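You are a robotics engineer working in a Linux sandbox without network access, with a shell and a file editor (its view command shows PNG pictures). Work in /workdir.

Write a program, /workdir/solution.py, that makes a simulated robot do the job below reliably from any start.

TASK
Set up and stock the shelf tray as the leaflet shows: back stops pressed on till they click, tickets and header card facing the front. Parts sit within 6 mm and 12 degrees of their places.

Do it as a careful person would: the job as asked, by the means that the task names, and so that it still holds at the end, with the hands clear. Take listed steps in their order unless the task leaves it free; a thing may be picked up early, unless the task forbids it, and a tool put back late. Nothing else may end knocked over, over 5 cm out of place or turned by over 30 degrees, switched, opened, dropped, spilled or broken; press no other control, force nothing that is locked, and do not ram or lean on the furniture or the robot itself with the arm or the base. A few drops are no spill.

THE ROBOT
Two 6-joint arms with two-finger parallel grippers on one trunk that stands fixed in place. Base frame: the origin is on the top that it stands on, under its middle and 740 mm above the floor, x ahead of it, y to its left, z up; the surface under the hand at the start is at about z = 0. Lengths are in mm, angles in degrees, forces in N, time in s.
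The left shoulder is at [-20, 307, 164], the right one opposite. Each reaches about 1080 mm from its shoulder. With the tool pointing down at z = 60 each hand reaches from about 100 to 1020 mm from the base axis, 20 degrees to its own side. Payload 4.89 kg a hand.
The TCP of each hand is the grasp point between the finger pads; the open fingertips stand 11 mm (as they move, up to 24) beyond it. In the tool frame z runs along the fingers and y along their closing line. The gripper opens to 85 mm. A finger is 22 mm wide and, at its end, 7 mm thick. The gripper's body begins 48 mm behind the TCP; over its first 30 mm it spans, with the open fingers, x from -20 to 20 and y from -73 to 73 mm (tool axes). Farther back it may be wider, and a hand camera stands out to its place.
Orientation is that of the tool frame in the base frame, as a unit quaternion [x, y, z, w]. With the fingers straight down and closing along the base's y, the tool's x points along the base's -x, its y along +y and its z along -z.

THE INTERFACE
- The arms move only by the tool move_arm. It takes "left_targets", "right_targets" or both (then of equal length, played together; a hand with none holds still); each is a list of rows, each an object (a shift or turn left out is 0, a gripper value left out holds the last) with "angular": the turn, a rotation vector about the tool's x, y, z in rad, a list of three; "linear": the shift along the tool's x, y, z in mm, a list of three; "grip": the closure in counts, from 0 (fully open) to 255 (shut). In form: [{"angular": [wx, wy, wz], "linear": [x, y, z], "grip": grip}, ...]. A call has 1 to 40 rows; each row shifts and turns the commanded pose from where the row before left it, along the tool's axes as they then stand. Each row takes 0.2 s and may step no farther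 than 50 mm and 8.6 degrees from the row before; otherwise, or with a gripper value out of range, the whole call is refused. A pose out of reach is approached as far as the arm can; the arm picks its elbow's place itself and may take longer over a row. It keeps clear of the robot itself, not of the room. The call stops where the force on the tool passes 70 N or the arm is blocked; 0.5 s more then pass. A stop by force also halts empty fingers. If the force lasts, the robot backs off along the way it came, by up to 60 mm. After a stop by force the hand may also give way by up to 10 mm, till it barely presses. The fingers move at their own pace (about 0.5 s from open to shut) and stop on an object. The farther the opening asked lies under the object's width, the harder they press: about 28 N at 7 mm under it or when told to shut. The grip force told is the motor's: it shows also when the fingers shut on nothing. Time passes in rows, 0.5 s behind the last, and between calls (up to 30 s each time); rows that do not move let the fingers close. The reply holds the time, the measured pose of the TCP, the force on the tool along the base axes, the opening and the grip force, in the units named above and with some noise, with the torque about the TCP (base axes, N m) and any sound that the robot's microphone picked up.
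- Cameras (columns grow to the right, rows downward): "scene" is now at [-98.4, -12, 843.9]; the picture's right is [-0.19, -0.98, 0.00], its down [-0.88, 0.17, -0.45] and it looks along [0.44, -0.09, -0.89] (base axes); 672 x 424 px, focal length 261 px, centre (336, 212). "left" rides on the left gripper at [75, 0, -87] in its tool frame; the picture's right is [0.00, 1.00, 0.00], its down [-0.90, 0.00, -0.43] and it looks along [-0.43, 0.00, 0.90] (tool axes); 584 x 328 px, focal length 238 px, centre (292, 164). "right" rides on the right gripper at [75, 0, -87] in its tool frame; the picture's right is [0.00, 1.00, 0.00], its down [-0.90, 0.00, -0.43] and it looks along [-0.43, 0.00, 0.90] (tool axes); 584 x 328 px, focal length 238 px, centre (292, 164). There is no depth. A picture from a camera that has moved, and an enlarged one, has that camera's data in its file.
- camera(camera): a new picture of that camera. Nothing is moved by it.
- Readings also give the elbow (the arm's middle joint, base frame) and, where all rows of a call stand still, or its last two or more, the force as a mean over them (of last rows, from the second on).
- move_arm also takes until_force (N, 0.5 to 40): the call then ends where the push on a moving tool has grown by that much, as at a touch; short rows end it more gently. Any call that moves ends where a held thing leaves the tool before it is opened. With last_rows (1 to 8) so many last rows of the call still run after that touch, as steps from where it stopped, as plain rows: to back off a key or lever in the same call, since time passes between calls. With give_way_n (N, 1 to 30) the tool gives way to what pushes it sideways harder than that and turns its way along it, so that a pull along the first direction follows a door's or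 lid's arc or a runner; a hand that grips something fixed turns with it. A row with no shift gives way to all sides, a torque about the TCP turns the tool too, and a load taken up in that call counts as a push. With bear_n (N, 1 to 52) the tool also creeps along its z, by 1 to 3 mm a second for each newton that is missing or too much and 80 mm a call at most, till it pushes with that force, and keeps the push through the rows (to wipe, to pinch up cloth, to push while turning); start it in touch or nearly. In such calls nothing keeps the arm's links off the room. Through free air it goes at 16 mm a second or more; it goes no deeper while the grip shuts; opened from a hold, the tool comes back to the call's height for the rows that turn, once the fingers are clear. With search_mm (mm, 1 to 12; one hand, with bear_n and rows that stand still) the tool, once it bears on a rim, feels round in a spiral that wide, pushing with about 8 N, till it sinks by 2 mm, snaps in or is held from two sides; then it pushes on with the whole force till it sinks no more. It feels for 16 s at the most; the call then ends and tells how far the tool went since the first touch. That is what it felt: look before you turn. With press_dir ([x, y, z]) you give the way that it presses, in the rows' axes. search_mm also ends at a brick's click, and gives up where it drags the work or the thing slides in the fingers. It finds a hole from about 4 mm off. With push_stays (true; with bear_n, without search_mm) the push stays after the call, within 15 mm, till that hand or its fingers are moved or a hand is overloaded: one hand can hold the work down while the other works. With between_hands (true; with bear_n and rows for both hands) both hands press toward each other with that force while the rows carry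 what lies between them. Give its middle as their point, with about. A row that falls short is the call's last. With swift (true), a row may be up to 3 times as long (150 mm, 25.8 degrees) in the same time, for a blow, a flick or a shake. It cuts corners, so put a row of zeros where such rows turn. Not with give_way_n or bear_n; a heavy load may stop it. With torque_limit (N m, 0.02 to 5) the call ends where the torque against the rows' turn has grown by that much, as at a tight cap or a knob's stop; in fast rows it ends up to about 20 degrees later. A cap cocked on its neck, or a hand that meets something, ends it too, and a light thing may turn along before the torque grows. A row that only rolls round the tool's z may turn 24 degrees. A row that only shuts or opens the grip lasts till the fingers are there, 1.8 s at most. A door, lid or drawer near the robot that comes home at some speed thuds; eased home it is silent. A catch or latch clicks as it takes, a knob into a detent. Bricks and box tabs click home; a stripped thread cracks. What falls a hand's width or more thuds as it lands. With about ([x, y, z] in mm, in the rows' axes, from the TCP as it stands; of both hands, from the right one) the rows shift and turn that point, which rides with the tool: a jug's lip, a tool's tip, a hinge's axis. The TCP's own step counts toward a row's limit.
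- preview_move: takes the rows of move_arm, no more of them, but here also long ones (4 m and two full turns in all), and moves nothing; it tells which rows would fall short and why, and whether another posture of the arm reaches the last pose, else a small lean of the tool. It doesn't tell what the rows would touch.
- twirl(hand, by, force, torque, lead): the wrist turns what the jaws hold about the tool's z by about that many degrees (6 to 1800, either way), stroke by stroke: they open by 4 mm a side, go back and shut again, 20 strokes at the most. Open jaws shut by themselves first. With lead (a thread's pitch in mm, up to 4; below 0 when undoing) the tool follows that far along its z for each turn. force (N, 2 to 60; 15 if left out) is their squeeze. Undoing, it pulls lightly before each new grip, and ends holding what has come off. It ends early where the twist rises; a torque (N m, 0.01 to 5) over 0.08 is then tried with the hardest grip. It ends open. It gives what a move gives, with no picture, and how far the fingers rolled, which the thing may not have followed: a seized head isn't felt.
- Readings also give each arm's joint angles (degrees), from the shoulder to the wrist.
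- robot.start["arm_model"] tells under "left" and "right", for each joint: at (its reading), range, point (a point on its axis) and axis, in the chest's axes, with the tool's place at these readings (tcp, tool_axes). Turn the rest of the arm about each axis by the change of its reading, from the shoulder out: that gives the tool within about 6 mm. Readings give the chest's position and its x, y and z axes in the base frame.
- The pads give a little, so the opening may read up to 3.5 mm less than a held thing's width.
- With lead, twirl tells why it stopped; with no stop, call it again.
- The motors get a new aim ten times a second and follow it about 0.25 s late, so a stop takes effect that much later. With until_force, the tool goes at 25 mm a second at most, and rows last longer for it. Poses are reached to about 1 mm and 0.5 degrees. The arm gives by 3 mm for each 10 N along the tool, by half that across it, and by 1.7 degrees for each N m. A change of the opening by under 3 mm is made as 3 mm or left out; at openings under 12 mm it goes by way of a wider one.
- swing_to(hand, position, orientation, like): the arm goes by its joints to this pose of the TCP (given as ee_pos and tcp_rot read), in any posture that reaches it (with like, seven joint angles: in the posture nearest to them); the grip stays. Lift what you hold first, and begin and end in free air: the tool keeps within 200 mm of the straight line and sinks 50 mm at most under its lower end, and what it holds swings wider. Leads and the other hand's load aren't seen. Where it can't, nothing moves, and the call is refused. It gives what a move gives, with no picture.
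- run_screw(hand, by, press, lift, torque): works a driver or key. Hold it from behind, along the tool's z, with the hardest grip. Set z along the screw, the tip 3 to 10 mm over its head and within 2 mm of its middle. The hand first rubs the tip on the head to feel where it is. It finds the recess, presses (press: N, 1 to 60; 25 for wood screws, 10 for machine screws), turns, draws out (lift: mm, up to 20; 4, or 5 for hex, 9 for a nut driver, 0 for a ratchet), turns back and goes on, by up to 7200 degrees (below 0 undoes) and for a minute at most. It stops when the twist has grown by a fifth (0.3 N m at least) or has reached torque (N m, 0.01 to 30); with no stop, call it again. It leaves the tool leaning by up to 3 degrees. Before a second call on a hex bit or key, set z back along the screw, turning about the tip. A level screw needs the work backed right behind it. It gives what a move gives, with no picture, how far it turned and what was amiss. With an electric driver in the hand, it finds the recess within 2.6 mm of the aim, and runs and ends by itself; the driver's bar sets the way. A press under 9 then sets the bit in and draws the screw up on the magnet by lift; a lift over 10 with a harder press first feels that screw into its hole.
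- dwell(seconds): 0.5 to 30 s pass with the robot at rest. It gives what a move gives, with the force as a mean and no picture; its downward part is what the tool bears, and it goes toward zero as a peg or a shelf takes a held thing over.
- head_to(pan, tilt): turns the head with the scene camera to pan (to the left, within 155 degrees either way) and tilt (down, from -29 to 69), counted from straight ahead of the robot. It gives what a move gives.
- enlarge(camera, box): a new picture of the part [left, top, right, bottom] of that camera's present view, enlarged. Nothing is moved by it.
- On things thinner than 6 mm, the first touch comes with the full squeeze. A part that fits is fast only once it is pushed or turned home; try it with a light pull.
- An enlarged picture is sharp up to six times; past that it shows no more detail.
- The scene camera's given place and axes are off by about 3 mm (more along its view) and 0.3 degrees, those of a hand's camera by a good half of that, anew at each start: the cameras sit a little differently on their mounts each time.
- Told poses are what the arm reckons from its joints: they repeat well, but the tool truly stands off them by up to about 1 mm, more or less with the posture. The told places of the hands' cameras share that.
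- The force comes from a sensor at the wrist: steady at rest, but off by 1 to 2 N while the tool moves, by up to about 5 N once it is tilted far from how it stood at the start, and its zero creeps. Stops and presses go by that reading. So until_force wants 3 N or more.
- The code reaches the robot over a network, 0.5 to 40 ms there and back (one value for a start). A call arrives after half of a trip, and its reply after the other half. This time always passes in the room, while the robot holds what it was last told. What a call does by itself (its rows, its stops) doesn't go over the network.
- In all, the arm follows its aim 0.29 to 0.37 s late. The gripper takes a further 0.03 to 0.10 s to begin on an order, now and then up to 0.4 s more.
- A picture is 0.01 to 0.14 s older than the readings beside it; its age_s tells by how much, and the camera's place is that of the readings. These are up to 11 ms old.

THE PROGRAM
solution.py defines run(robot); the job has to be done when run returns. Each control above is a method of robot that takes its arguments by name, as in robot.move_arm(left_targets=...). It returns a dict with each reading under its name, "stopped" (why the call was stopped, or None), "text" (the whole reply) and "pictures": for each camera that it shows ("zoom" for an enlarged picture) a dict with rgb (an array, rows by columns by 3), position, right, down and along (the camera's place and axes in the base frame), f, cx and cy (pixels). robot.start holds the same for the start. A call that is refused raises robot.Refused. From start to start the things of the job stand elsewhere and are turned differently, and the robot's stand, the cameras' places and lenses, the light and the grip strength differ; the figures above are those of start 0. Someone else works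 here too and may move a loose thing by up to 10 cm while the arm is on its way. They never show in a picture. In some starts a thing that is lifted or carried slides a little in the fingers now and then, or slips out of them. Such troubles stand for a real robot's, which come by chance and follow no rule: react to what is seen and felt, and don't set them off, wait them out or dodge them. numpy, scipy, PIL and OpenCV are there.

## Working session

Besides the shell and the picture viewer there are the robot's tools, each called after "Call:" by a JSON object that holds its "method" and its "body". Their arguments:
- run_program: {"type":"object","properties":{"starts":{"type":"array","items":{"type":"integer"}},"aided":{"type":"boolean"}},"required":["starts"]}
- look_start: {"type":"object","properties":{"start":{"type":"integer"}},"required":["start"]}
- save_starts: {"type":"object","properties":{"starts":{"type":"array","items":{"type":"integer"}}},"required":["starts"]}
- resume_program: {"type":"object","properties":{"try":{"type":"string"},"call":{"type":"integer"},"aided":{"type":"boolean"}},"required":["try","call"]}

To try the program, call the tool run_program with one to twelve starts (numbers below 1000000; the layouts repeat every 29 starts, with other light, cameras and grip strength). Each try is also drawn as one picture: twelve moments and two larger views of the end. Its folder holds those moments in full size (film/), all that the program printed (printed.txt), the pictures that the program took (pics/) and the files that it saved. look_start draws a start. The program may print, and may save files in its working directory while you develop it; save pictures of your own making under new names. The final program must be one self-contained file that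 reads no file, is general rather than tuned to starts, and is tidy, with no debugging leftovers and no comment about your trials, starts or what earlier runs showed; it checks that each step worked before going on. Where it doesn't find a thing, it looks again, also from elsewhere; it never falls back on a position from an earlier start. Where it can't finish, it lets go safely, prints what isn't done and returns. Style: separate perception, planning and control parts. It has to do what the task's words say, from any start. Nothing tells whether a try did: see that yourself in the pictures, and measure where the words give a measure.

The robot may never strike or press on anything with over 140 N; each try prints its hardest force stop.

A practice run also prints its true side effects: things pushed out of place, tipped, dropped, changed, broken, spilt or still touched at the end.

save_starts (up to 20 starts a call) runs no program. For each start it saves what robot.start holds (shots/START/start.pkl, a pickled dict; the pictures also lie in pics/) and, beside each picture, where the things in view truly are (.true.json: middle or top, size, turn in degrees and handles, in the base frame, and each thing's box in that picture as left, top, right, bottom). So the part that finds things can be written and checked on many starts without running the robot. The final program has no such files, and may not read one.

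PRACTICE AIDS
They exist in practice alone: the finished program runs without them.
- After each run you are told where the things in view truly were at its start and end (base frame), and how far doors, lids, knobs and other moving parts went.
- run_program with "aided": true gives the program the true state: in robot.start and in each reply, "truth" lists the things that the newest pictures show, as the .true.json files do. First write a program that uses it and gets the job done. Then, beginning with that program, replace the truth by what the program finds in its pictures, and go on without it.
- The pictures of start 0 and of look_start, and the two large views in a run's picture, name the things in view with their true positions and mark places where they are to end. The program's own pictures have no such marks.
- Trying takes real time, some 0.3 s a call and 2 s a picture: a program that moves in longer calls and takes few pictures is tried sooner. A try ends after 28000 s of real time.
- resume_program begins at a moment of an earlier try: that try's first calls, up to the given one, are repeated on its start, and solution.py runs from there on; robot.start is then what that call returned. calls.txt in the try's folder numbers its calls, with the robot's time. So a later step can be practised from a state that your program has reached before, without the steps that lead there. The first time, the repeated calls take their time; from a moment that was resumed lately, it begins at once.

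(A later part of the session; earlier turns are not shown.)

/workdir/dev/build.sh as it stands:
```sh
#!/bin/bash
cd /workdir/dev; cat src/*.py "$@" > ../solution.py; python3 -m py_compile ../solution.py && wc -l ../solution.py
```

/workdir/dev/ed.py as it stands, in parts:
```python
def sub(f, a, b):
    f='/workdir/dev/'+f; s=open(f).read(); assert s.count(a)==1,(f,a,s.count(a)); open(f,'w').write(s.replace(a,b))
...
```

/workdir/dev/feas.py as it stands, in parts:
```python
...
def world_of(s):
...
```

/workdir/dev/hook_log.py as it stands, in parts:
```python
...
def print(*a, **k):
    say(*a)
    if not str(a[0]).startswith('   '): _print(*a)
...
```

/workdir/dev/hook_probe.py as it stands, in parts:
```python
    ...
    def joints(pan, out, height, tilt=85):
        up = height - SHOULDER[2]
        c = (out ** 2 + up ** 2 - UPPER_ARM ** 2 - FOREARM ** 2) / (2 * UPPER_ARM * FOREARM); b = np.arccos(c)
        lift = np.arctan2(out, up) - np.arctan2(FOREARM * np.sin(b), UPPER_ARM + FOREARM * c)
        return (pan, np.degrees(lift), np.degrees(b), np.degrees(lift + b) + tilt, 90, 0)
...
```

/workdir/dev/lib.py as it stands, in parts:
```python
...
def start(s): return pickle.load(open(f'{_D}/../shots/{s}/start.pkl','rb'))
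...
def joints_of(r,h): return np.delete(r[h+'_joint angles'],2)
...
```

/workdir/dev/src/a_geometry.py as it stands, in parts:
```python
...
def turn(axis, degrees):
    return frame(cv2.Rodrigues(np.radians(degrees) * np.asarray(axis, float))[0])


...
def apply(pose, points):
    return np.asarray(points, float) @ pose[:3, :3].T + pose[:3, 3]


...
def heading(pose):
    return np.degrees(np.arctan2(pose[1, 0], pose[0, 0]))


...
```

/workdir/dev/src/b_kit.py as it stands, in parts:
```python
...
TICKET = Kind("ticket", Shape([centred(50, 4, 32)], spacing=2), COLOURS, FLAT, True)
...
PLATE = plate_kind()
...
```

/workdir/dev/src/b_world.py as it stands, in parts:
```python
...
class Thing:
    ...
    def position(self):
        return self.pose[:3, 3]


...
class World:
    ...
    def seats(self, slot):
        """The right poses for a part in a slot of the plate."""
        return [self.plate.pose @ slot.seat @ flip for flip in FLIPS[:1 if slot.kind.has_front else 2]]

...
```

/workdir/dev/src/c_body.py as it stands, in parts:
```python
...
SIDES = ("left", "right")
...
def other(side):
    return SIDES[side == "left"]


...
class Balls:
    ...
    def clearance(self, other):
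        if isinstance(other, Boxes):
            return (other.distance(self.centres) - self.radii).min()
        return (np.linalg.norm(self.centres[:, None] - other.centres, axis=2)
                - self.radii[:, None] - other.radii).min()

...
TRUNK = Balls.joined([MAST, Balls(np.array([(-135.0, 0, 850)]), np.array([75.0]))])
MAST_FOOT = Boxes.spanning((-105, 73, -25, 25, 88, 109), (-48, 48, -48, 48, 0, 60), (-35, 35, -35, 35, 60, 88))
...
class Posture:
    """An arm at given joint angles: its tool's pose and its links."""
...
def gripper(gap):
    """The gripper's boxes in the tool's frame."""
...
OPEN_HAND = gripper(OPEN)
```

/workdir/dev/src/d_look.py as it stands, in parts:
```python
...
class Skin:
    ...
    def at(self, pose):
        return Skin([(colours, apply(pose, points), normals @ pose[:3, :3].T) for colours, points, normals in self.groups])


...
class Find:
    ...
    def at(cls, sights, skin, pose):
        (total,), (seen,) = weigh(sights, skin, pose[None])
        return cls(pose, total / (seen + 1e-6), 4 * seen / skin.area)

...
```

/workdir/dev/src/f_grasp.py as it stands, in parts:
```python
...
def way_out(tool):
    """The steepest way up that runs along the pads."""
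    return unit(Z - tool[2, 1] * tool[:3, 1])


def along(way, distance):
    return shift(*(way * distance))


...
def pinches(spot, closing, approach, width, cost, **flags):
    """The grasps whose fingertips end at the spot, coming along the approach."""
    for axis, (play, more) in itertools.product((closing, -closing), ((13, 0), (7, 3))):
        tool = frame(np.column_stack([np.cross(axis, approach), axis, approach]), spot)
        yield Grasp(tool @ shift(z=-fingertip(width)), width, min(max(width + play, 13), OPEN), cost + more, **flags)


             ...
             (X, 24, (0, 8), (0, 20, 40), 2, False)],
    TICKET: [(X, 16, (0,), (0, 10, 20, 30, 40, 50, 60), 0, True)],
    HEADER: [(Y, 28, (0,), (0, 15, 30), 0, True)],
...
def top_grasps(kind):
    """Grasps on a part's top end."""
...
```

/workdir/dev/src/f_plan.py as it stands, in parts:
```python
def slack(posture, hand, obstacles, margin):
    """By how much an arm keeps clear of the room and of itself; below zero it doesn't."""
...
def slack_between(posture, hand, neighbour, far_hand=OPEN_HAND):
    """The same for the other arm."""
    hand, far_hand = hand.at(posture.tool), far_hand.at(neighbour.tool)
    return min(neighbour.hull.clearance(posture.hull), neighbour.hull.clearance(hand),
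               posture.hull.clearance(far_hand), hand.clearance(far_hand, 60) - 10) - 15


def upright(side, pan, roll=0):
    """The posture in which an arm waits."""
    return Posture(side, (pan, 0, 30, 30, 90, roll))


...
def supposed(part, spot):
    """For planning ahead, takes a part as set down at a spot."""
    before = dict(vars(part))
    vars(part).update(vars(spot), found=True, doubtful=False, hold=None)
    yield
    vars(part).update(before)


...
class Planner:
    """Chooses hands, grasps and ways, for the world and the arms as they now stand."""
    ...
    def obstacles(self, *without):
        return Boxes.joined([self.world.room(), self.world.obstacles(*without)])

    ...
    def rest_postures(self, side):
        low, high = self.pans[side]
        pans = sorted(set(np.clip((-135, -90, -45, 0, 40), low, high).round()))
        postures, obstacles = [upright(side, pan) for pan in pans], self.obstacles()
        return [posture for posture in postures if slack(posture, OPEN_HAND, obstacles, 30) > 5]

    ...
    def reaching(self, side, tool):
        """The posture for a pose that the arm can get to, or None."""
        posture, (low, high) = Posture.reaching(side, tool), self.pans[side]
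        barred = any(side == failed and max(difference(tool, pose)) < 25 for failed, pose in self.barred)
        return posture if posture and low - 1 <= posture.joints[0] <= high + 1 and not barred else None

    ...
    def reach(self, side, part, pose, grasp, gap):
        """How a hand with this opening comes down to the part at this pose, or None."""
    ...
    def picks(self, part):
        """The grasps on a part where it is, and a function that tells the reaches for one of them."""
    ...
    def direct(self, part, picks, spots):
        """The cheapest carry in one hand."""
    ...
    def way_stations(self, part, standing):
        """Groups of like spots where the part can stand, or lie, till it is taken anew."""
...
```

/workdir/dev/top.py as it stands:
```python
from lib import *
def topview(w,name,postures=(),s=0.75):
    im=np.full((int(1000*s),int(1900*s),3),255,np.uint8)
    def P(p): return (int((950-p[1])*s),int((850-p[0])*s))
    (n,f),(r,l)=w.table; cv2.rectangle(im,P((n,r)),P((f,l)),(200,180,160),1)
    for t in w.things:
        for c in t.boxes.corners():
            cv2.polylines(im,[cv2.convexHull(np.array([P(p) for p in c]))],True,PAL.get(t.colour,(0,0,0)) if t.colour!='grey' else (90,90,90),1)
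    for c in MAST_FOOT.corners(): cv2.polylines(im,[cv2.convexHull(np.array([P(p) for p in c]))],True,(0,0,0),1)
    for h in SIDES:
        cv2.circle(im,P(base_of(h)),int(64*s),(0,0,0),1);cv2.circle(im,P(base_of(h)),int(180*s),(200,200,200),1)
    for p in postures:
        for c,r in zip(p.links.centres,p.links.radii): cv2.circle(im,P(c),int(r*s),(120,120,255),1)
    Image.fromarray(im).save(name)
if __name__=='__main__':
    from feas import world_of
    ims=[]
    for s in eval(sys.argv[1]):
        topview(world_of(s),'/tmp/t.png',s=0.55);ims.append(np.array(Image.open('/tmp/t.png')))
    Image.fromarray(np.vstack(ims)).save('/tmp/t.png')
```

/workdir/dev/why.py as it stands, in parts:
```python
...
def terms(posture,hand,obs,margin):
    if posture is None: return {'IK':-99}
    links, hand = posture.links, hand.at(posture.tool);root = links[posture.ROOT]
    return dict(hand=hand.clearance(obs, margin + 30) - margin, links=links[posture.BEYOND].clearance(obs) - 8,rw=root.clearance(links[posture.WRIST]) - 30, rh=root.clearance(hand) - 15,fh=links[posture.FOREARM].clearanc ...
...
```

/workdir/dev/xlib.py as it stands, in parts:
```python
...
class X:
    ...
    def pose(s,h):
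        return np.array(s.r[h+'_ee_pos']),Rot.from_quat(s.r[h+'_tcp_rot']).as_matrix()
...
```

```bash
cd /workdir/dev; cat feas.py allfeas.sh why.py ed.py hook_drop.py tr.sh; ls /workdir; ls /workdir/runs 2>/dev/null | tail -3
```

```text
from lib import *
def table_of(s):
    st=start(s);v=View(st['pictures']['scene'],Lens(),*robot_of(st));v.balance();return table_spans([v])
def world_of(s):
    th=merged([json.load(open(f'/workdir/shots/{s}/pics/000_{c}.true.json'))['things'] for c in ('scene','left','right')])
    t=table_of(s); left=round((t[1,1]-700)/50)*50+700 if t[1,1]<880 else 900
    if left<t[1,0]+1380: left=min(900,round((t[1,0]+1400)/50)*50)
    w=World(np.array([(-50,850),(left-1400,left)],float))
    for t in th:
        k,c=NAMES[t['name']];T=true_pose(t)
        if k in (PLATE,LEAFLET,STOP,CARTON): w.move(next(x for x in w.missing if x.kind is k and x.colour==c),T)
    for H in HOLDERS:
        k=H.slots[0].kind;ts=[t for t in th if NAMES[t['name']][0] is k];h=next(x for x in w.kit if x.kind is H)
        if not ts: continue
        c=np.mean([t['centre'] for t in ts],0) if len(ts)==len(H.slots) else next((t['centre'] for t in ts if 'green' in t['name']),ts[0]['centre'])
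        w.move(h,shift(*c[:2])@turn(Z,ts[0]['yaw']));left=list(k.colours)
        if len(ts)<len(H.slots):
            st=start(s);V=[View(st['pictures'][c],Lens(),*robot_of(st)) for c in ('scene','left','right')];[v.balance() for v in V];best=[]
            for q in H.slots:
                w.move(h,true_pose(ts[0])@inverse(q.seat))
                if all(min(np.linalg.norm(r.position-t['centre']) for r in w.riders(h))<8 for t in ts):
                    f=presence(V,w,h);best.append((f.share*f.looks-9*(h.boxes.clearance(w.obstacles(h,*w.riders(h)))<0),h.pose))
            w.move(h,max(best,key=lambda b:b[0])[1])
        for r in w.riders(h):
            t=min(ts,key=lambda t:np.linalg.norm(r.position-t['centre']));r.doubtful=False
            r.colour=NAMES[t['name']][1] if np.linalg.norm(r.position-t['centre'])<10 else None
        for r in w.riders(h):
            r.colour=r.colour or next((c for c in k.colours if all(x.colour!=c for x in w.riders(h))),k.colours[0])
    return w
if __name__=='__main__':
  for s in eval(sys.argv[1]):
    w=world_of(s);st=start(s);now={h:upright(h,Posture(h,joints_of(st,h)).joints[0]) for h in SIDES};out=[];t0=time.time()
    P=Planner(w,now);head=f"{s} wall{w.table[1,1]:.0f} {[np.round(P.pans[h]).astype(int).tolist() for h in SIDES]}"
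    for kind,slots in itertools.groupby(PLATE.slots,lambda q:q.kind):
        slots=list(slots);txt=''
        for n in range(12):
            empty=[q for q in slots if not w.sitting_in(q) and any(p.kind is kind and p.colour==q.colour for p in w.loose_parts)]
            if not empty: break
            P=Planner(w,now);cy=P.next_carry(empty)
            if cy is None:
                slot=empty[0];p=next(p for p in w.loose_parts if p.kind is kind and p.colour==slot.colour);txt+=f'FAIL({p.name}@{p.position[:2].round()})';p.pose,p.carrier,p.slot=w.plate.pose@slot.seat,w.plate,slot;continue
            p=cy.part;a,b=(Posture.reaching(r.side,shift(z=40)@r.tool) for r in (cy.pick,cy.put))
            r=cy.meeting is not None or next((r for r in (P.route(a,b,loaded(p,cy.pick.grasp),q,OPEN_HAND,p) for q in cy.put.rests) if r),None)
            txt+=f"{cy.pick.side[0]}{'H' if cy.meeting is not None else ''}{cy.cost:.0f}"+('!' if r is None else '+' if r is not True and len(r)>3 else '')+('' if cy.spot.carrier is w.plate else '>')
            now[b.side]=b;now[other(b.side)]=min(cy.put.rests,key=lambda q:abs(q.joints[0]-now[q.side].joints[0]))
            vars(p).update(vars(cy.spot))
        out.append(txt)
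        if len(sys.argv)>2: print(txt,{h:(now[h].joints[0].round(),np.round(P.pans[h]).tolist()) for h in SIDES},f"{time.time()-t0:.0f}s",flush=True)
    print(head,' '.join(out),f'{time.time()-t0:.0f}s',flush=True)
#!/bin/bash
export OMP_NUM_THREADS=1 OPENBLAS_NUM_THREADS=1; cd /workdir/dev
echo ${@:-$(seq 0 28)} | tr ' ' '\n' | xargs -P2 -I{} sh -c '(timeout 200 python3 feas.py "[{}]" 2>&1 || echo {} BROKE) | tail -1' | sort -n | sed -E 's/wall[0-9]+ \[\[.*\]\]//' | cut -c1-170
from feas import *
def terms(posture,hand,obs,margin):
    if posture is None: return {'IK':-99}
    links, hand = posture.links, hand.at(posture.tool);root = links[posture.ROOT]
    return dict(hand=hand.clearance(obs, margin + 30) - margin, links=links[posture.BEYOND].clearance(obs) - 8,rw=root.clearance(links[posture.WRIST]) - 30, rh=root.clearance(hand) - 15,fh=links[posture.FOREARM].clearance(hand) - 15, th=TRUNK.clearance(hand) - 18, tl=TRUNK.clearance(links) - 12)
def why(w,P,part,pose,grasps,release=False):
    for side in SIDES:
        rows=[]
        for g in grasps:
            tool=pose@g.tool;worst=(99,'')
            for up in (0,45,100):
                p=Posture.reaching(side,along(way_out(tool),up)@tool)
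                t=terms(p,gripper(g.release if release else g.opening),P.obstacles(part),1)
                if p and not P.pans[side][0]<=p.joints[0]<=P.pans[side][1]: t['pan']=-50
                k=min(t,key=t.get)
                if t[k]<worst[0]:
                    who=''
                    if k in('hand','links'):
                        body=gripper(g.opening).at(p.tool) if k=='hand' else p.links[p.BEYOND]
                        who=min([(x.name,x.boxes) for x in w.things if x is not part]+[('room',w.room()),('foot',MAST_FOOT)],key=lambda nb:body.clearance(nb[1]))[0]
                    worst=(round(t[k],1),k,who,up,p and p.joints.round().tolist())
            rows.append(worst)
        print('  ',side,sorted(rows,key=lambda r:-r[0])[:2])
if __name__=='__main__':
  for s,name in eval(sys.argv[1]):
    w=world_of(s);st=start(s);now={h:upright(h,Posture(h,joints_of(st,h)).joints[0]) for h in SIDES}
    p=next(x for x in w.things if x.name==name);slot=next(x for x in PLATE.slots if x.kind is p.kind and x.colour==p.colour)
    for q in PLATE.slots[:PLATE.slots.index(slot)]:
        x=next((x for x in w.things if x.kind is q.kind and x.colour==q.colour and x.carrier is not w.plate and x is not p),None)
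        if x: x.pose,x.carrier,x.slot=w.plate.pose@q.seat,w.plate,q
    P=Planner(w,now);print(s,name,p.position.round(),'pick');G=[g for g in top_grasps(p.kind) if g.final]
    why(w,P,p,p.pose,G);print(' put');why(w,P,p,w.plate.pose@slot.seat,G,True)
def sub(f, a, b):
    f='/workdir/dev/'+f; s=open(f).read(); assert s.count(a)==1,(f,a,s.count(a)); open(f,'w').write(s.replace(a,b))
def cut(f, a, b, new):
    """replaces from a up to (not including) b"""
    f='/workdir/dev/'+f; s=open(f).read(); assert s.count(a)==1,(f,a,s.count(a)); i=s.index(a); j=s.index(b,i+1) if b else len(s); open(f,'w').write(s[:i]+new+s[j:])

NAMES={'back stop':(STOP,'orange'),'lane divider':(DIVIDER,'grey'),'front fence':(FENCE,'grey'),'mini liner carton':(CARTON,'purple'),'cotton swab carton':(CARTON,'green'),'fabric plaster carton':(CARTON,'red'),'header card':(HEADER,'teal'),**{c+' price ticket':(TICKET,c) for c in COLOURS}}
def MAIN(job):
    job.survey()
    for side in SIDES: job.calibrate(side)
    w=job.world;spy=job.arms['left'].robot;rng=np.random.default_rng(int(abs(spy.start['left_ee_pos'][0])*10))
    parts=list(w.loose_parts)
    for p in parts: p.doubtful=False
    order=[p for k,n in ((TICKET,2),(DIVIDER,1),(FENCE,1),(CARTON,2),(STOP,1),(HEADER,1),(TICKET,3),(DIVIDER,4)) for p in ([q for q in parts if q.kind is k][:n] if n<3 else [q for q in parts if q.kind is k][-1:])]
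    for p in order:
        try:
            slot=next(q for q in PLATE.slots if q.kind is p.kind and q.colour==p.colour)
            c=job.planner().plan(p,slot,0)
            if not c: continue
            job.pick(c);arm=job.arms[c.pick.side];hold=arm.hold
            legs=job.planner().route(arm.posture,Posture.reaching(arm.side,shift(z=130)@c.put.tool),arm.hand,job.arms[other(arm.side)].posture,OPEN_HAND)
            if not legs: legs=[[arm.aim,shift(z=70)@arm.aim]]
            poses=[arm.aim]
            for leg in legs: poses+=paced([poses[-1]]+leg[1:],40.)
            poses=poses[1:][:rng.integers(3,11)]
            arm.hold=None;arm.play(poses,hold.grasp.width+9);arm.settle()
            p.pose=arm.tool@hold.pose;place=p.position.copy();say('== DROP',w.kit.index(p),p.name,place.round())
            sides=sorted(SIDES,key=lambda side:side!=arm.side)
            n0=spy.n;views=[]
            for side in sides:
                if len(views)<2: views+=job.look_from(side,place,220,(0,120,240))
            job.cameras.take('scene',Boxes.spanning(centred(400,400,0)).at(shift(*place[:2])).corners())
            others=[q.position for q in w.things if q.kind is p.kind]
            T=[t for e in LOG[n0:] if e['truth'] for t in e['truth'] if NAMES.get(t['name'])==(p.kind,p.colour) and all(np.linalg.norm(t['centre']-o)>14 for o in others)]
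            if not T: say('   not seen');continue
            t=min(T,key=lambda t:np.linalg.norm(t['centre'][:2]-place[:2]));say('   truth',t['centre'],t['yaw'],t['tilt']);_print(p.name,t['centre'],t['tilt'])
            pose=shift(*t['centre'])@turn(Z,t['yaw'])@turn(X,t['tilt']);n1=spy.n;views=[]
            p.pose,p.found=pose,True
            for side in sides:
                if len(views)<2: views+=job.look_from(side,p.position,170,(60,180,300),p.boxes.grown(20).corners())
            EVENTS.append(dict(part=w.kit.index(p),place=place,n0=n0,n1=n1,n2=spy.n,truth=t))
            pickle.dump(EVENTS,open('events.pkl','wb'))
        except Setback as e:
            print('SETBACK',e)
            for arm in job.arms.values():
                arm.hold=None
                with contextlib.suppress(Setback): arm.set_gap(min(arm.gap+8,85));arm.move_by(60*Z)
#!/bin/bash
# compact trace: carries, setbacks and the shorts
grep -E "^(== CARRY|Setback|   short|   fallen|   print)|leant|crack|thud" /workdir/runs/$1/trace.txt | sed -E 's/^   short/ /' | awk '/^  -?[0-9]/{printf "%s", " "$1; next} {printf "\n%s", $0} END{print ""}' | sed -E 's/ +/ /g; s/== CARRY \(after //; s/ cost [0-9.]+//; s/\. / /g' | cut -c1-${2:-330}
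__pycache__
dev
lay.py
pics
runs
shots
solution.py
start0
tile.py
022_start12
022_start13
023_start12
```

```bash
cd /workdir/dev; cat lib.py | head -30; python3 - <<'E'
from ed import *
sub('src/f_plan.py','np.clip((-135, -90, -45, 0, 40), low, high)','np.clip((-135, -90, -62, -45, 0, 40, 80), low, high)')
E
./build.sh hook_log.py; ./allfeas.sh 27 3
```

```text
import glob,os
_D=os.path.dirname(os.path.abspath(__file__))
exec(compile(''.join(open(f).read() for f in sorted(glob.glob(_D+'/src/*.py'))),'solution','exec'))
import pickle,json,time,sys
def start(s): return pickle.load(open(f'{_D}/../shots/{s}/start.pkl','rb'))
def truth(s):
    return json.load(open(f'{_D}/../shots/{s}/pics/000_scene.true.json'))['things']
def tool_of(r,h): return frame(Rotation.from_quat(r[h+'_tcp_rot']).as_matrix(),r[h+'_ee_pos'])
def joints_of(r,h): return np.delete(r[h+'_joint angles'],2)
from PIL import Image
def load_run(name):
    """log entries with pictures attached lazily"""
    d=f'{_D}/../runs/{name}'; R=pickle.load(open(d+'/log.pkl','rb'))
    files=sorted((f for f in glob.glob(d+'/pics/*.png') if not os.path.basename(f).startswith('000_')),key=lambda f:int(os.path.basename(f).split('_')[0]))
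    P=[e for e in R['log'] if 'pic' in e]
    if len(files)==len(P):
        for e,f in zip(P,files): e['file']=f
    else:
        for e,f in zip(P,files): e['file']=f
        print('picture count differs',len(files),len(P))
    R['pics']=P
    return R
def pic(e):
    p=dict(e['pic']); p['rgb']=np.array(Image.open(e['file']).convert('RGB')); return p
def robot_of(st):
    P=[Posture(h,joints_of(st,h)) for h in SIDES]
    return Boxes.joined([MAST_FOOT]+[gripper(round(st[h+'_finger_gap'])).at(tool_of(st,h)) for h in SIDES]), Balls.joined([MAST]+[p.links for p in P])
NAMES={'back stop':(STOP,'orange'),'lane divider':(DIVIDER,'grey'),'front fence':(FENCE,'grey'),'mini liner carton':(CARTON,'purple'),'cotton swab carton':(CARTON,'green'),'fabric plaster carton':(CARTON,'red'),'header card':(HEADER,'teal'),**{c+' price ticket':(TICKET,c) for c in COLOURS},
 'shelf tray plate':(PLATE,'grey'),'shelf tray leaflet':(LEAFLET,'grey'),'ticket card box':(STOCK_BOX,'yellow'),'card holder':(HOLDERS[0],'wood'),'divider holder':(HOLDERS[1],'wood'),'fence holder':(HOLDERS[2],'wood'),'ticket holder':(HOLDERS[3],'wood')}
def true_pose(t):
2360 ../solution.py
3  l2l2rH17 r3r3r3r2 l2 l14>l16>r2r2l4 l5l6r7>r3 r2 23s
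27  l2l2r4 l3l2l3l2 r2 r2r2r2 r3l4FAIL(red ticket@[ 189. -375.]) r2 47s
```

```bash
cd /workdir/dev; sed -n 1,148p src/c_body.py
```

```text
# =====================================================================================
# THE ROBOT'S BODY. The left arm mirrors the right one; joints are the six that move.
# =====================================================================================

SIDES = ("left", "right")
MIRROR = np.diag([1.0, -1.0, 1.0, 1.0])
SHOULDER = np.array([60.0, -420.0, 164.0])
UPPER_ARM, FOREARM, WRIST_OFFSET, WRIST, HAND = 425.0, 392.0, 134.0, 100.0, 242.0
JOINT_RANGES = np.array([(-170, 170), (-95, 112), (2, 164), (-66, 273), (-170, 170), (-175, 175)])
OPEN = 85.2
CAMERA_MOUNT = frame(np.array([(0, 1, 0), (-0.9027, 0, -0.4302), (-0.4302, 0, 0.9027)]).T, (75, 0, -87.5))


def other(side):
    return SIDES[side == "left"]


def mirrored(side, pose):
    return MIRROR @ pose @ MIRROR if side == "left" else pose


def base_of(side):
    return mirrored(side, frame(position=SHOULDER))[:3, 3]


class Balls:
    """A set of spheres."""

    def __init__(self, centres, radii):
        self.centres, self.radii = centres, radii

    @classmethod
    def along(cls, *links):
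        """Spheres along (start, end, radius, count) links."""
        return cls(np.concatenate([np.linspace(a, b, count) for a, b, _, count in links]),
                   np.concatenate([np.full(count, radius) for _, _, radius, count in links]))

    @classmethod
    def joined(cls, sets):
        return cls(np.concatenate([s.centres for s in sets]), np.concatenate([s.radii for s in sets]))

    def __getitem__(self, rows):
        return Balls(self.centres[rows], self.radii[rows])

    def clearance(self, other):
        if isinstance(other, Boxes):
            return (other.distance(self.centres) - self.radii).min()
        return (np.linalg.norm(self.centres[:, None] - other.centres, axis=2)
                - self.radii[:, None] - other.radii).min()

    def hide(self, points, eye, margin=0.0):
        """Which points cannot be seen from the eye."""
        lengths = np.linalg.norm(points - eye, axis=1)
        depths = np.clip(unit(points - eye) @ (self.centres - eye).T, 0, lengths[:, None])
        return (((self.centres - eye) ** 2).sum(1) - depths ** 2 < (self.radii + margin) ** 2).any(1)


MAST = Balls.along(((-15, 0, 94), (-175, 0, 820), 20, 30))
TRUNK = Balls.joined([MAST, Balls(np.array([(-135.0, 0, 850)]), np.array([75.0]))])
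MAST_FOOT = Boxes.spanning((-105, 73, -25, 25, 88, 109), (-48, 48, -48, 48, 0, 60), (-35, 35, -35, 35, 60, 88))


def link_spheres():
    """An arm's spheres, as steps from the shoulder: up, aside, and along upper arm, forearm, wrist and hand."""
    up, aside, upper, fore, wrist, down = np.eye(6)
    root, elbow = 138 * aside, UPPER_ARM * upper
    fore_end = elbow + FOREARM * fore
    hinge = fore_end + WRIST_OFFSET * aside
    flange = hinge + WRIST * wrist
    return Balls.along(
        (-150 * up, 20 * up, 64, 5), (96 * aside - 5 * upper, root, 83.5, 1), (40 * aside, 160 * aside, 60, 4),
        (root, elbow + root, 52, 13), (elbow + 27 * aside, elbow + 150 * aside, 58, 4),
        (elbow + 7 * aside - 25 * fore, elbow + 7 * aside + 90 * fore, 60, 4),
        (elbow + 7 * aside + 130 * fore, fore_end + 7 * aside, 42, 9), (fore_end - 13 * aside, hinge, 42, 5),
        (hinge - 12 * wrist, flange + 10 * wrist, 42, 5), (flange - 20 * down, flange + 80 * down, 42, 5))


class Posture:
    """An arm at given joint angles: its tool's pose and its links."""

    SPHERES = link_spheres()
    ROOT, SHOULDER, BEYOND, FOREARM, WRIST = slice(0, 23), slice(5, 10), slice(10, None), slice(27, 37), slice(40, None)
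    HULL_RADII = np.maximum(SPHERES.radii, np.repeat((0, 68, 0), (14, 36, 5)))      # the links' covers stand out

    def __init__(self, side, joints):
        self.side, self.joints = side, np.asarray(joints, float)
        pan, lift, bend, pitch, lean, _ = np.radians(self.joints)
        ahead, aside = np.array([(np.cos(pan), np.sin(pan), 0), (-np.sin(pan), np.cos(pan), 0)])
        upper, fore, wrist, above = (np.sin(a) * ahead + np.cos(a) * Z for a in (
            lift, lift + bend, lift + bend - pitch + np.pi / 2, lift + bend - pitch))
        down = -above * np.sin(lean) + aside * np.cos(lean)
        steps = np.array([Z, aside, upper, fore, wrist, down])
        tcp = SHOULDER + np.array([0, WRIST_OFFSET, UPPER_ARM, FOREARM, WRIST, HAND]) @ steps
        tool = frame(np.column_stack([-wrist, np.cross(wrist, down), down]), tcp)
        self.tool = mirrored(side, tool @ turn(Z, self.joints[5]))
        self.links = Balls((SHOULDER + self.SPHERES.centres @ steps) * (1, -1 if side == "left" else 1, 1),
                           self.SPHERES.radii)
        self.hull = Balls(self.links.centres, self.HULL_RADII)

    @classmethod
    def reaching(cls, side, pose):
        """The elbow-up posture that puts the tool there, or None."""
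        pose = mirrored(side, pose)
        down = pose[:3, 2]
        flange = pose[:3, 3] - HAND * down - SHOULDER
        radius = np.hypot(*flange[:2])
        if radius < WRIST_OFFSET + 10:
            return None
        pan = np.arctan2(flange[1], flange[0]) - np.arcsin(WRIST_OFFSET / radius)
        ahead, aside = np.array([(np.cos(pan), np.sin(pan), 0), (-np.sin(pan), np.cos(pan), 0)])
        wrist = unit(np.cross(down, aside))
        out, up = (flange - WRIST * wrist) @ ahead, (flange - WRIST * wrist)[2]
        cosine = (out ** 2 + up ** 2 - UPPER_ARM ** 2 - FOREARM ** 2) / (2 * UPPER_ARM * FOREARM)
        if abs(cosine) > 0.97 or abs(down @ aside) > 0.93:
            return None
        bend = np.arccos(cosine)
        lift = np.arctan2(out, up) - np.arctan2(FOREARM * np.sin(bend), UPPER_ARM + FOREARM * cosine)
        joints = np.degrees([(pan + np.pi) % (2 * np.pi) - np.pi, lift, bend,
                             lift + bend - np.arctan2(-wrist[2], wrist @ ahead), np.arccos(down @ aside),
                             np.arctan2(pose[:3, 0] @ np.cross(wrist, down), -pose[:3, 0] @ wrist)])
        if (joints < JOINT_RANGES[:, 0] + 4).any() or (joints > JOINT_RANGES[:, 1] - 4).any():
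            return None
        return cls(side, joints)


def fingertip(gap):
    """How far the fingertips stand beyond the TCP."""
    return np.interp(gap, (5, 25, 45, 65, 85), (24.1, 23.6, 21.6, 17.7, 10.9))


@functools.lru_cache(maxsize=None)
def gripper(gap):
    """The gripper's boxes in the tool's frame."""
    tip, inner = fingertip(gap), gap / 2
    spans = [(-20, 20, -42, 42, -103, -49), (-35, 35, -35, 35, -140, -103),
             (-55, -31, -15, 15, -120, -84), (30, 98, -14, 14, -118, -82)]
    for half, near, far, back, front in ((11, inner, inner + 7, tip - 37.5, tip),
                                         (8, inner + 5, inner + 13.5, tip - 37.5, tip - 6.5),
                                         (14, inner + 5, inner + 22, tip - 45, tip - 26),
                                         (14, inner + 5, inner + 33, tip - 62, tip - 38),
                                         (18, 20, 63 + gap / 8.5, -85, tip - 60)):
        spans += [(-half, half, s * near, s * far, back, front) for s in (-1, 1)]
    return Boxes.spanning(*spans)


OPEN_HAND = gripper(OPEN)
```

```bash
cd /workdir/dev; cat > /tmp/q.py <<'E'
import sys; sys.path.insert(0,'/workdir/dev')
from why import *
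s=27;name='red ticket'
w=world_of(s);st=start(s);now={h:upright(h,Posture(h,joints_of(st,h)).joints[0]) for h in SIDES}
p=next(x for x in w.things if x.name==name);slot=next(x for x in PLATE.slots if x.kind is p.kind and x.colour==p.colour)
print('plate',w.plate.position.round(),heading(w.plate.pose))
for q in PLATE.slots[:PLATE.slots.index(slot)]:
    x=next((x for x in w.things if x.kind is q.kind and x.colour==q.colour and x.carrier is not w.plate and x is not p),None)
    if x: x.pose,x.carrier,x.slot=w.plate.pose@q.seat,w.plate,q
P=Planner(w,now);print(P.pans,[[r.joints[0] for r in P.rests[h]] for h in SIDES])
for seat in w.seats(slot):
  for g in top_grasps(TICKET):
    for side in SIDES:
        tool=seat@g.tool
        ps=[P.reaching(side,along(way_out(tool),up)@tool) for up in (0,104,20,45,70)]
        if None in ps: continue
        obs=P.obstacles(p)
        sl=min(slack(q,gripper(g.release),obs,1) for q in ps)
        if sl>-6:
            print(side,g.tool[:3,2].round(2),g.tool[:3,0].round(2),g.opening,'slack %.1f'%sl,ps[0].joints.round(),[(int(pan),round(slack(upright(other(side),pan),OPEN_HAND,P.obstacles(),30)),round(min(slack_between(q,gripper(g.release),upright(other(side),pan)) for q in ps[:2]))) for pan in (-165,-70,-62,-55,60,90,120,165)])
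            r=P.reach(side,p,seat,g,g.release);print('   reach',r and r.cost, 'pick',[bool(P.reach(h,p,p.pose,g,g.opening)) for h in SIDES])
E
python3 /tmp/q.py 2>&1 | cut -c1-260 | head -20; python3 top.py "[27]" >/dev/null 2>&1
```

```text
plate [228. -12.   0.] -156.0
{'left': [np.float64(-169.2), np.float64(169.8)], 'right': [np.float64(-169.8), np.float64(169.2)]} [[np.float64(-62.0), np.float64(-45.0), np.float64(0.0), np.float64(40.0), np.float64(80.0)], [np.float64(-135.0), np.float64(-90.0), np.float64(-62.0), np.floa
right [ 0.    0.77 -0.64] [0.   0.64 0.77] 63.0 slack -1.2 [ 79.  34.  94.  84. 116. -24.] [(-165, 2, 35), (-70, -4, 32), (-62, 30, 19), (-55, 30, 8), (60, 30, 4), (90, 0, 35), (120, 30, 35), (165, 30, 35)]
   reach None pick [False, False]
right [ 0.    0.77 -0.64] [0.   0.64 0.77] 57.0 slack -1.2 [ 79.  34.  94.  84. 116. -24.] [(-165, 2, 35), (-70, -4, 32), (-62, 30, 19), (-55, 30, 8), (60, 30, 4), (90, 0, 35), (120, 30, 35), (165, 30, 35)]
   reach None pick [False, False]
right [ 0.    0.77 -0.64] [ 0.   -0.64 -0.77] 63.0 slack -1.2 [ 79.  34.  94.  84. 116. 156.] [(-165, 2, 35), (-70, -4, 32), (-62, 30, 19), (-55, 30, 8), (60, 30, 4), (90, 0, 35), (120, 30, 35), (165, 30, 35)]
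   reach None pick [False, False]
right [ 0.    0.77 -0.64] [ 0.   -0.64 -0.77] 57.0 slack -1.2 [ 79.  34.  94.  84. 116. 156.] [(-165, 2, 35), (-70, -4, 32), (-62, 30, 19), (-55, 30, 8), (60, 30, 4), (90, 0, 35), (120, 30, 35), (165, 30, 35)]
   reach None pick [False, False]
right [ 0.    0.87 -0.5 ] [0.   0.5  0.87] 63.0 slack 1.5 [ 80.  40.  87.  72. 119. -18.] [(-165, 2, 32), (-70, -4, 17), (-62, 30, 4), (-55, 30, -8), (60, 30, -24), (90, 0, 25), (120, 30, 32), (165, 30, 32)]
   reach 2.832597111512791 pick [False, False]
right [ 0.    0.87 -0.5 ] [0.   0.5  0.87] 57.0 slack 1.5 [ 80.  40.  87.  72. 119. -18.] [(-165, 2, 32), (-70, -4, 17), (-62, 30, 4), (-55, 30, -8), (60, 30, -24), (90, 0, 25), (120, 30, 32), (165, 30, 32)]
   reach 2.832597111512791 pick [False, False]
right [ 0.    0.87 -0.5 ] [ 0.   -0.5  -0.87] 63.0 slack 1.5 [ 80.  40.  87.  72. 119. 162.] [(-165, 2, 32), (-70, -4, 17), (-62, 30, 4), (-55, 30, -8), (60, 30, -24), (90, 0, 25), (120, 30, 32), (165, 30, 32)]
   reach 3.6488933456359423 pick [False, False]
right [ 0.    0.87 -0.5 ] [ 0.   -0.5  -0.87] 57.0 slack 1.5 [ 80.  40.  87.  72. 119. 162.] [(-165, 2, 32), (-70, -4, 17), (-62, 30, 4), (-55, 30, -8), (60, 30, -24), (90, 0, 25), (120, 30, 32), (165, 30, 32)]
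   reach 3.6488933456359423 pick [False, False]
```

View /tmp/t.png

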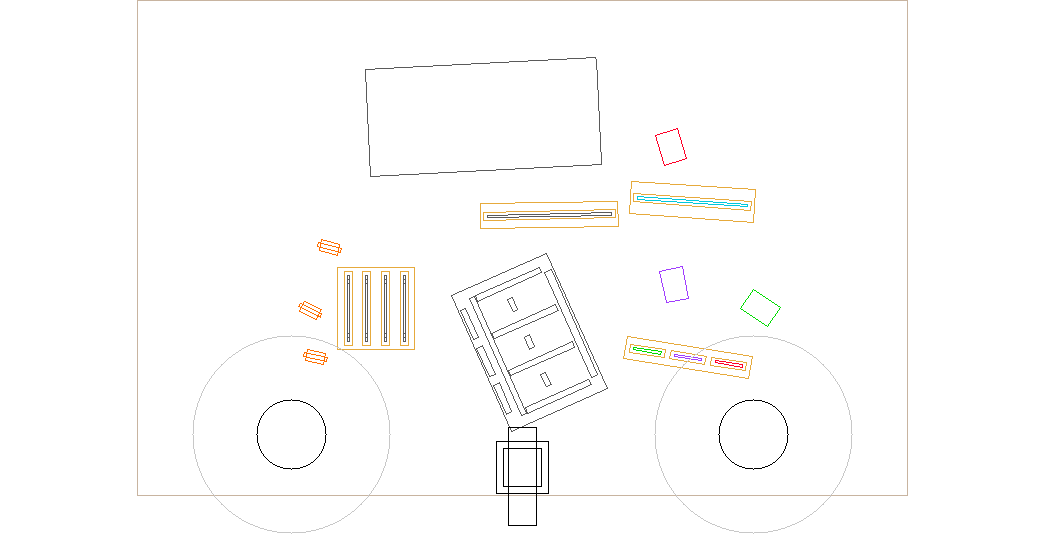

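```bash
cd /workdir/dev; cat > /tmp/q2.py <<'E'
exec(open('/tmp/q.py').read().split('for seat in')[0])
G=[g for g in top_grasps(TICKET) if P.reach('right',p,w.seats(slot)[0],g,g.release)]
print(len(G))
for spots in P.way_stations(p,True):
    sp=spots[0]
    first=P.direct(p,P.picks(p),spots)
    with supposed(p,sp):
        ok=[bool(P.reach('right',p,p.pose,g,g.opening)) for g in G]
        print(sp.carrier.name,sp.pose[:3,3].round(),round(heading(sp.pose)),bool(first),ok)
        if first and 'ticket' not in sp.carrier.name: why(w,P,p,p.pose,G)
E
python3 /tmp/q2.py 2>&1 | grep -v '   left' | cut -c1-200 | head -40
```

```text
plate [228. -12.   0.] -156.0
{'left': [np.float64(-169.2), np.float64(169.8)], 'right': [np.float64(-169.8), np.float64(169.2)]} [[np.float64(-62.0), np.float64(-45.0), np.float64(0.0), np.float64(40.0), np.float64(80.0)], [np.fl
4
divider holder [289. 215.  24.] 0 True [False, False, False, False]
   right [(np.float64(-25.9), 'links', 'purple carton', 0, [45.0, 44.0, 122.0, 217.0, 52.0, 153.0]), (np.float64(-25.9), 'links', 'purple carton', 0, [45.0, 44.0, 122.0, 217.0, 52.0, 153.0])]
divider holder [289. 215.  24.] 180 True [False, False, False, False]
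   right [(-99, 'IK', '', 0, None), (-99, 'IK', '', 0, None)]
divider holder [289. 249.  24.] 0 True [False, False, False, False]
   right [(np.float64(-41.7), 'links', 'back stop', 0, [47.0, 46.0, 116.0, 214.0, 54.0, 155.0]), (np.float64(-41.7), 'links', 'back stop', 0, [47.0, 46.0, 116.0, 214.0, 54.0, 155.0])]
divider holder [289. 249.  24.] 180 True [False, False, False, False]
   right [(-99, 'IK', '', 0, None), (-99, 'IK', '', 0, None)]
divider holder [289. 283.  24.] 0 True [False, False, False, False]
   right [(np.float64(-51.5), 'links', 'green carton', 0, [50.0, 48.0, 111.0, 212.0, 56.0, 157.0]), (np.float64(-51.5), 'links', 'green carton', 0, [50.0, 48.0, 111.0, 212.0, 56.0, 157.0])]
divider holder [289. 283.  24.] 180 True [False, False, False, False]
   right [(-99, 'IK', '', 0, None), (-99, 'IK', '', 0, None)]
divider holder [289. 317.  24.] 0 True [False, False, False, False]
   right [(np.float64(-53.1), 'links', 'purple carton', 0, [52.0, 50.0, 105.0, 209.0, 58.0, 159.0]), (np.float64(-53.1), 'links', 'purple carton', 0, [52.0, 50.0, 105.0, 209.0, 58.0, 159.0])]
divider holder [289. 317.  24.] 180 True [False, False, False, False]
   right [(-99, 'IK', '', 0, None), (-99, 'IK', '', 0, None)]
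fence holder [459. -49.  24.] -89 True [False, False, False, False]
   right [(np.float64(-15.8), 'links', 'divider', 0, [45.0, 43.0, 132.0, 226.0, 127.0, -154.0]), (np.float64(-15.8), 'links', 'divider', 0, [45.0, 43.0, 132.0, 226.0, 127.0, -154.0])]
fence holder [459. -49.  24.] 91 True [False, False, False, False]
   right [(np.float64(-51.4), 'links', 'leaflet', 0, [21.0, 49.0, 71.0, 61.0, 73.0, 10.0]), (np.float64(-51.4), 'links', 'leaflet', 0, [21.0, 49.0, 71.0, 61.0, 73.0, 10.0])]
ticket holder [ 212. -227.   24.] -99 True [False, False, False, False]
ticket holder [ 212. -227.   24.] 81 True [False, False, False, False]
ticket holder [ 200. -301.   24.] -99 True [False, False, False, False]
ticket holder [ 200. -301.   24.] 81 True [False, False, False, False]
ticket holder [ 189. -375.   24.] -99 True [False, False, False, False]
ticket holder [ 189. -375.   24.] 81 False [False, False, False, False]
```

```bash
cd /workdir/dev; cat > /tmp/q2.py <<'E'
exec(open('/tmp/q.py').read().split('for seat in')[0].replace("print(","(lambda *a:0)("))
def G_of(lean,depth=16):
    approach = apply(turn(X, lean), -Z)
    height = 16 - depth + 8 + 5.5 * abs(np.sin(np.radians(lean)))
    return [g for g in pinches(height*Z+8*approach,X,approach,50,0,final=True) if g.opening<60]
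for lean in (0,20,30,40,45,50,55):
  for depth in (16,12):
    for g in G_of(lean,depth):
      for side in SIDES:
        tool=w.seats(slot)[0]@g.tool;q=P.reaching(side,tool)
        if q is None: continue
        t=terms(q,gripper(g.release),P.obstacles(p),1);t['hull']=q.hull[q.BEYOND].clearance(P.obstacles(p))-8;t['th2']=TRUNK.clearance(q.hull)-8;k=min(t,key=t.get)
        if t[k]>-12: print(lean,depth,side,g.tool[0,1].round(),k,round(t[k],1), 'foot %.1f'%gripper(g.release).at(tool).clearance(MAST_FOOT))
for spots in P.way_stations(p,True):
    sp=spots[0]
    with supposed(p,sp):
        print(sp.carrier.name,sp.pose[:3,3].round(),round(heading(sp.pose)),[l for l in (20,30,40,45,50,55,60) if any(P.reach('right',p,p.pose,g,g.opening) for g in G_of(l))])
        if 'ticket' in sp.carrier.name and heading(sp.pose)>0: why(w,P,p,p.pose,G_of(55))
E
python3 /tmp/q2.py 2>&1 | grep -v '   left' | cut -c1-130 | head -60
```

```text
30 16 right 1.0 hand -8.2 foot -7.2
30 16 left -1.0 hand -8.2 foot -7.2
30 16 right -1.0 hand -8.2 foot -7.2
30 12 right 1.0 hand -8.2 foot -7.2
30 12 left -1.0 hand -8.2 foot -7.2
30 12 right -1.0 hand -8.2 foot -7.2
40 16 right 1.0 hand 0.4 foot 1.4
40 16 right -1.0 hand 0.4 foot 1.4
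40 12 right 1.0 hand 0.4 foot 1.4
40 12 right -1.0 hand 0.4 foot 1.4
45 16 right 1.0 hand 4.1 foot 5.1
45 16 right -1.0 hand 4.1 foot 5.1
45 12 right 1.0 hand 4.5 foot 5.5
45 12 right -1.0 hand 4.5 foot 5.5
50 16 right 1.0 hand 3.9 foot 4.9
50 16 right -1.0 hand 3.9 foot 4.9
50 12 right 1.0 hand 3.9 foot 4.9
50 12 right -1.0 hand 3.9 foot 4.9
55 16 right 1.0 hand 3.9 foot 4.9
55 16 right -1.0 hand 3.9 foot 4.9
55 12 right 1.0 hand 3.9 foot 4.9
55 12 right -1.0 hand 3.9 foot 4.9
divider holder [289. 215.  24.] 0 [20, 30]
divider holder [289. 215.  24.] 180 [20, 30, 40, 45]
divider holder [289. 249.  24.] 0 [20, 30]
divider holder [289. 249.  24.] 180 [20, 30, 40]
divider holder [289. 283.  24.] 0 [20, 30]
divider holder [289. 283.  24.] 180 [20, 30]
divider holder [289. 317.  24.] 0 [20, 30]
divider holder [289. 317.  24.] 180 [20]
fence holder [459. -49.  24.] -89 [20, 30, 40, 45]
fence holder [459. -49.  24.] 91 [20, 30]
ticket holder [ 212. -227.   24.] -99 []
ticket holder [ 212. -227.   24.] 81 [20, 30, 40, 45, 50]
   right [(np.float64(2.7), 'hand', 'ticket holder', 0, [4.0, 11.0, 133.0, 90.0, 79.0, 8.0]), (-99, 'IK', '', 0, None)]
ticket holder [ 200. -301.   24.] -99 []
ticket holder [ 200. -301.   24.] 81 [40, 45, 50, 55]
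   right [(np.float64(2.7), 'hand', 'ticket holder', 0, [-8.0, 7.0, 138.0, 90.0, 89.0, 1.0]), (-99, 'IK', '', 0, None)]
ticket holder [ 189. -375.   24.] -99 []
ticket holder [ 189. -375.   24.] 81 []
   right [(np.float64(-10.3), 'rh', '', 100, [-22.0, -10.0, 134.0, 69.0, 100.0, -7.0]), (-99, 'IK', '', 0, None)]
```

```bash
cd /workdir/dev; python3 - <<'E'
from ed import *
sub('src/f_grasp.py','(0, 10, 20, 30, 40, 50, 60), 0, True','(0, 10, 20, 30, 40, 50, 55, 60), 0, True')
E
./allfeas.sh 27
```

```text
27  l2l2r4 l3l2l3l2 r2 r2r2r2 r3l4l22>r16 r2 42s
```

```bash
cd /workdir/dev; cat src/e_fit.py | sed -n 1,151p
```

```text
class EdgeScan:
    """Looks across the visible edges of a shape in one view for edges in the picture."""

    def __init__(self, view, shape, pose, reach, others, member=None):
        line, spin = shape.outline, pose[:3, :3].T
        points = apply(pose, line.points)
        sight = unit(view.eye - points)
        facing = [(n @ spin * sight).sum(1) > 0.02 for n in (line.one, line.other)]
        pixels, _ = view.project(points)
        keep = np.nonzero((facing[0] | facing[1]) & view.covers(pixels))[0]
        solid = Boxes.joined([shape.boxes.grown(-0.25).at(pose), view.blockers, others])
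        keep = keep[~(solid.hide(points[keep], view.eye) | view.arms.hide(points[keep], view.eye))]
        self.view, self.count = view, len(keep)
        self.local, self.points = line.points[keep], points[keep]
        if not self.count:
            return
        self.pixels, self.scale = view.project(self.points)
        along = unit(view.project(self.points + line.tangents[keep] @ spin)[0] - self.pixels)
        outward = view.project(self.points + (line.one + line.other)[keep] @ spin)[0] - self.pixels
        across = along[:, ::-1] * (1, -1)
        self.across = across * np.where((across * outward).sum(1) < 0, -1, 1)[:, None]
        self.step = 0.5 * np.median(self.scale)
        half = int(np.ceil(reach / self.step)) + 4
        self.offsets = np.arange(-half, half + 1) * self.step
        spots = self.pixels[:, None] + self.across[:, None] * (self.offsets / self.scale[:, None])[..., None]
        tones = sum(sample(view.tones, spots + k * along[:, None]) for k in (-1.5, 0, 1.5)) / 3
        slope = np.linalg.norm(np.gradient(tones, axis=1), axis=2) * 2
        before, after = np.roll(slope, 1, 1), np.roll(slope, -1, 1)
        self.strength = slope ** 2 / (slope ** 2 + 0.035 ** 2) * ((slope >= before) & (slope > after))
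        self.strength[:, [0, -1]] = 0
        self.peaks = self.offsets + self.step * np.clip(
            0.5 * (before - after) / (before - 2 * slope + after - 1e-9), -0.5, 0.5)
        if member is not None:
            fits = sample(member, spots)
            inner, outer = np.roll(fits, 4, 1), np.roll(fits, -4, 1)
            crease = (facing[0] & facing[1])[keep, None]
            self.strength *= inner * np.where(crease, 0.6 * outer, 1 - 0.6 * outer)

    def motion(self, points):
        """How far across the edges (mm) the scan's points have gone if they now lie there."""
        return ((self.view.project(points)[0] - self.pixels) * self.across).sum(1) * self.scale

    def response(self, blur):
        """Nearness to an edge of the picture, at each offset."""
        spread = max(blur, 2 * self.step) / self.step
        taps = np.arange(-int(2 * spread) - 1, int(2 * spread) + 2)
        shape = np.exp(-0.5 * (taps / spread) ** 2)
        return np.max([w * np.roll(self.strength, k, 1) for k, w in zip(taps, shape)], 0)

    def nearest(self, expected, width):
        """Offset and weight of the likeliest edge near the expected offsets."""
        width = max(width, 2 * self.step)
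        weights = self.strength * np.exp(-0.5 * ((self.peaks - expected[:, None]) / width) ** 2)
        rows, best = np.arange(self.count), weights.argmax(1)
        return self.peaks[rows, best], weights[rows, best]


@dataclass
class Fit:
    pose: np.ndarray
    support: float = 0.0        # share of the visible outline that lies on an edge
    count: int = 0
    doubt: np.ndarray = None    # rough error along each free direction
    scans: list = ()


def fit_outline(views, shape, pose, freedoms, reach, others=None, colour=None, pivot=None):
    """Moves a shape till its edges lie on the pictures' edges.

    freedoms are steps (see nudge) in the pivot's frame; the search covers plus and minus
    each of them, and reach is the farthest that this moves an edge.
    """
    others = Boxes.spanning() if others is None else others
    pivot = frame(position=pose[:3, 3]) if pivot is None else pivot
    freedoms = np.array(freedoms, float)
    amounts = np.zeros(len(freedoms))

    def moved(amounts):
        return pivot @ nudge(amounts @ freedoms) @ inverse(pivot) @ pose

    def scan(reach):
        scans = [EdgeScan(v, shape, moved(amounts), reach, others, colour and v.member(colour)) for v in views]
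        scans = [s for s in scans if s.count]
        return scans, [np.column_stack([s.motion(apply(moved(amounts + 0.01 * e), s.local)) / 0.01
                                        for e in np.eye(len(freedoms))]) for s in scans]

    scans, slopes = scan(reach)
    if sum(s.count for s in scans) < 8:
        return Fit(pose, doubt=np.full(len(freedoms), 99.0))
    levers = np.percentile(np.abs(np.concatenate(slopes)), 90, axis=0)
    pace = max(0.45, reach / 11, 2 * min(s.step for s in scans))
    most = {3: 12, 4: 4}.get(len(freedoms), 1)
    grid = np.array(list(itertools.product(
        *[np.linspace(-1, 1, 2 * int(np.clip(np.ceil(lever / pace), 1, most)) + 1) for lever in levers])))
    pace = max(pace, levers.max() / most / 2)
    scores = np.zeros(len(grid))
    for s, slope in zip(scans, slopes):
        rows = np.arange(0, s.count, 1 + s.count // 500)
        columns = np.rint(grid @ slope[rows].T / s.step).astype(int) + len(s.offsets) // 2
        scores += s.response(0.6 * pace)[rows, np.clip(columns, 0, len(s.offsets) - 1)].mean(1) * s.count
    amounts = grid[np.argmax(scores * (1 - 0.01 * (grid ** 2).sum(1)))]

    scans, slopes = scan(2.5 * pace)
    if sum(s.count for s in scans) < 8:
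        return Fit(pose, doubt=np.full(len(freedoms), 99.0))
    slope, more = np.concatenate(slopes), np.zeros(len(freedoms))
    noise = np.concatenate([np.maximum(s.scale, 0.3) for s in scans])
    for width in np.geomspace(pace, 0.3, 6):
        found, weights = np.concatenate([s.nearest(k @ more, width) for s, k in zip(scans, slopes)], 1)
        weighted = slope * (weights / noise ** 2 / 6)[:, None]
        normal = weighted.T @ slope + np.eye(len(freedoms))
        more = np.linalg.solve(normal, weighted.T @ found - amounts)
    doubt = np.sqrt(np.diag(np.linalg.inv(normal))) * np.abs(freedoms).max(1)
    return Fit(moved(amounts + more), weights.mean(), len(weights), doubt, scans)


def on_table(shift_by, turn_by):
    """The freedoms of a thing that rests on the table."""
    return [(shift_by, 0, 0, 0, 0, 0), (0, shift_by, 0, 0, 0, 0), (0, 0, 0, 0, 0, turn_by)]


def calibrate(views, plate, others):
    """The error of a hand camera's mount and the plate's pose, from views with the hand turned."""
    values = np.zeros(9)
    spreads = np.array([5, 5, 2, 1.8, 1.8, 1.8, 0.15, 0.15, 0.15])

    def plate_at(values):
        return plate @ shift(*values[:2]) @ turn(Z, values[2])

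    for reach in (7.0, 2.0, 1.2):
        marks = []
        for view in views:
            view.pose = view.told @ nudge(values[3:])
            fit = fit_outline([view], PLATE.shape, plate_at(values), on_table(reach, reach / 5), 1.3 * reach, others)
            if fit.support > 0.3:
                scan = EdgeScan(view, PLATE.shape, fit.pose, 2.0, others)
                offsets, weights = scan.nearest(np.zeros(scan.count), 0.5)
                marks.append((scan, offsets, np.sqrt(weights / 12) / np.maximum(scan.scale, 0.4)))
        if len(marks) < 3:
            return None

        def misses(values):
            for scan, _, _ in marks:
                scan.view.pose = scan.view.told @ nudge(values[3:])
            return np.concatenate([(scan.motion(apply(plate_at(values), scan.local)) - offsets) * weights
                                   for scan, offsets, weights in marks] + [0.3 * values / spreads])

        values = least_squares(misses, values, loss="soft_l1", f_scale=0.2, x_scale=spreads, max_nfev=20).x
    return values[3:], plate_at(values)
```

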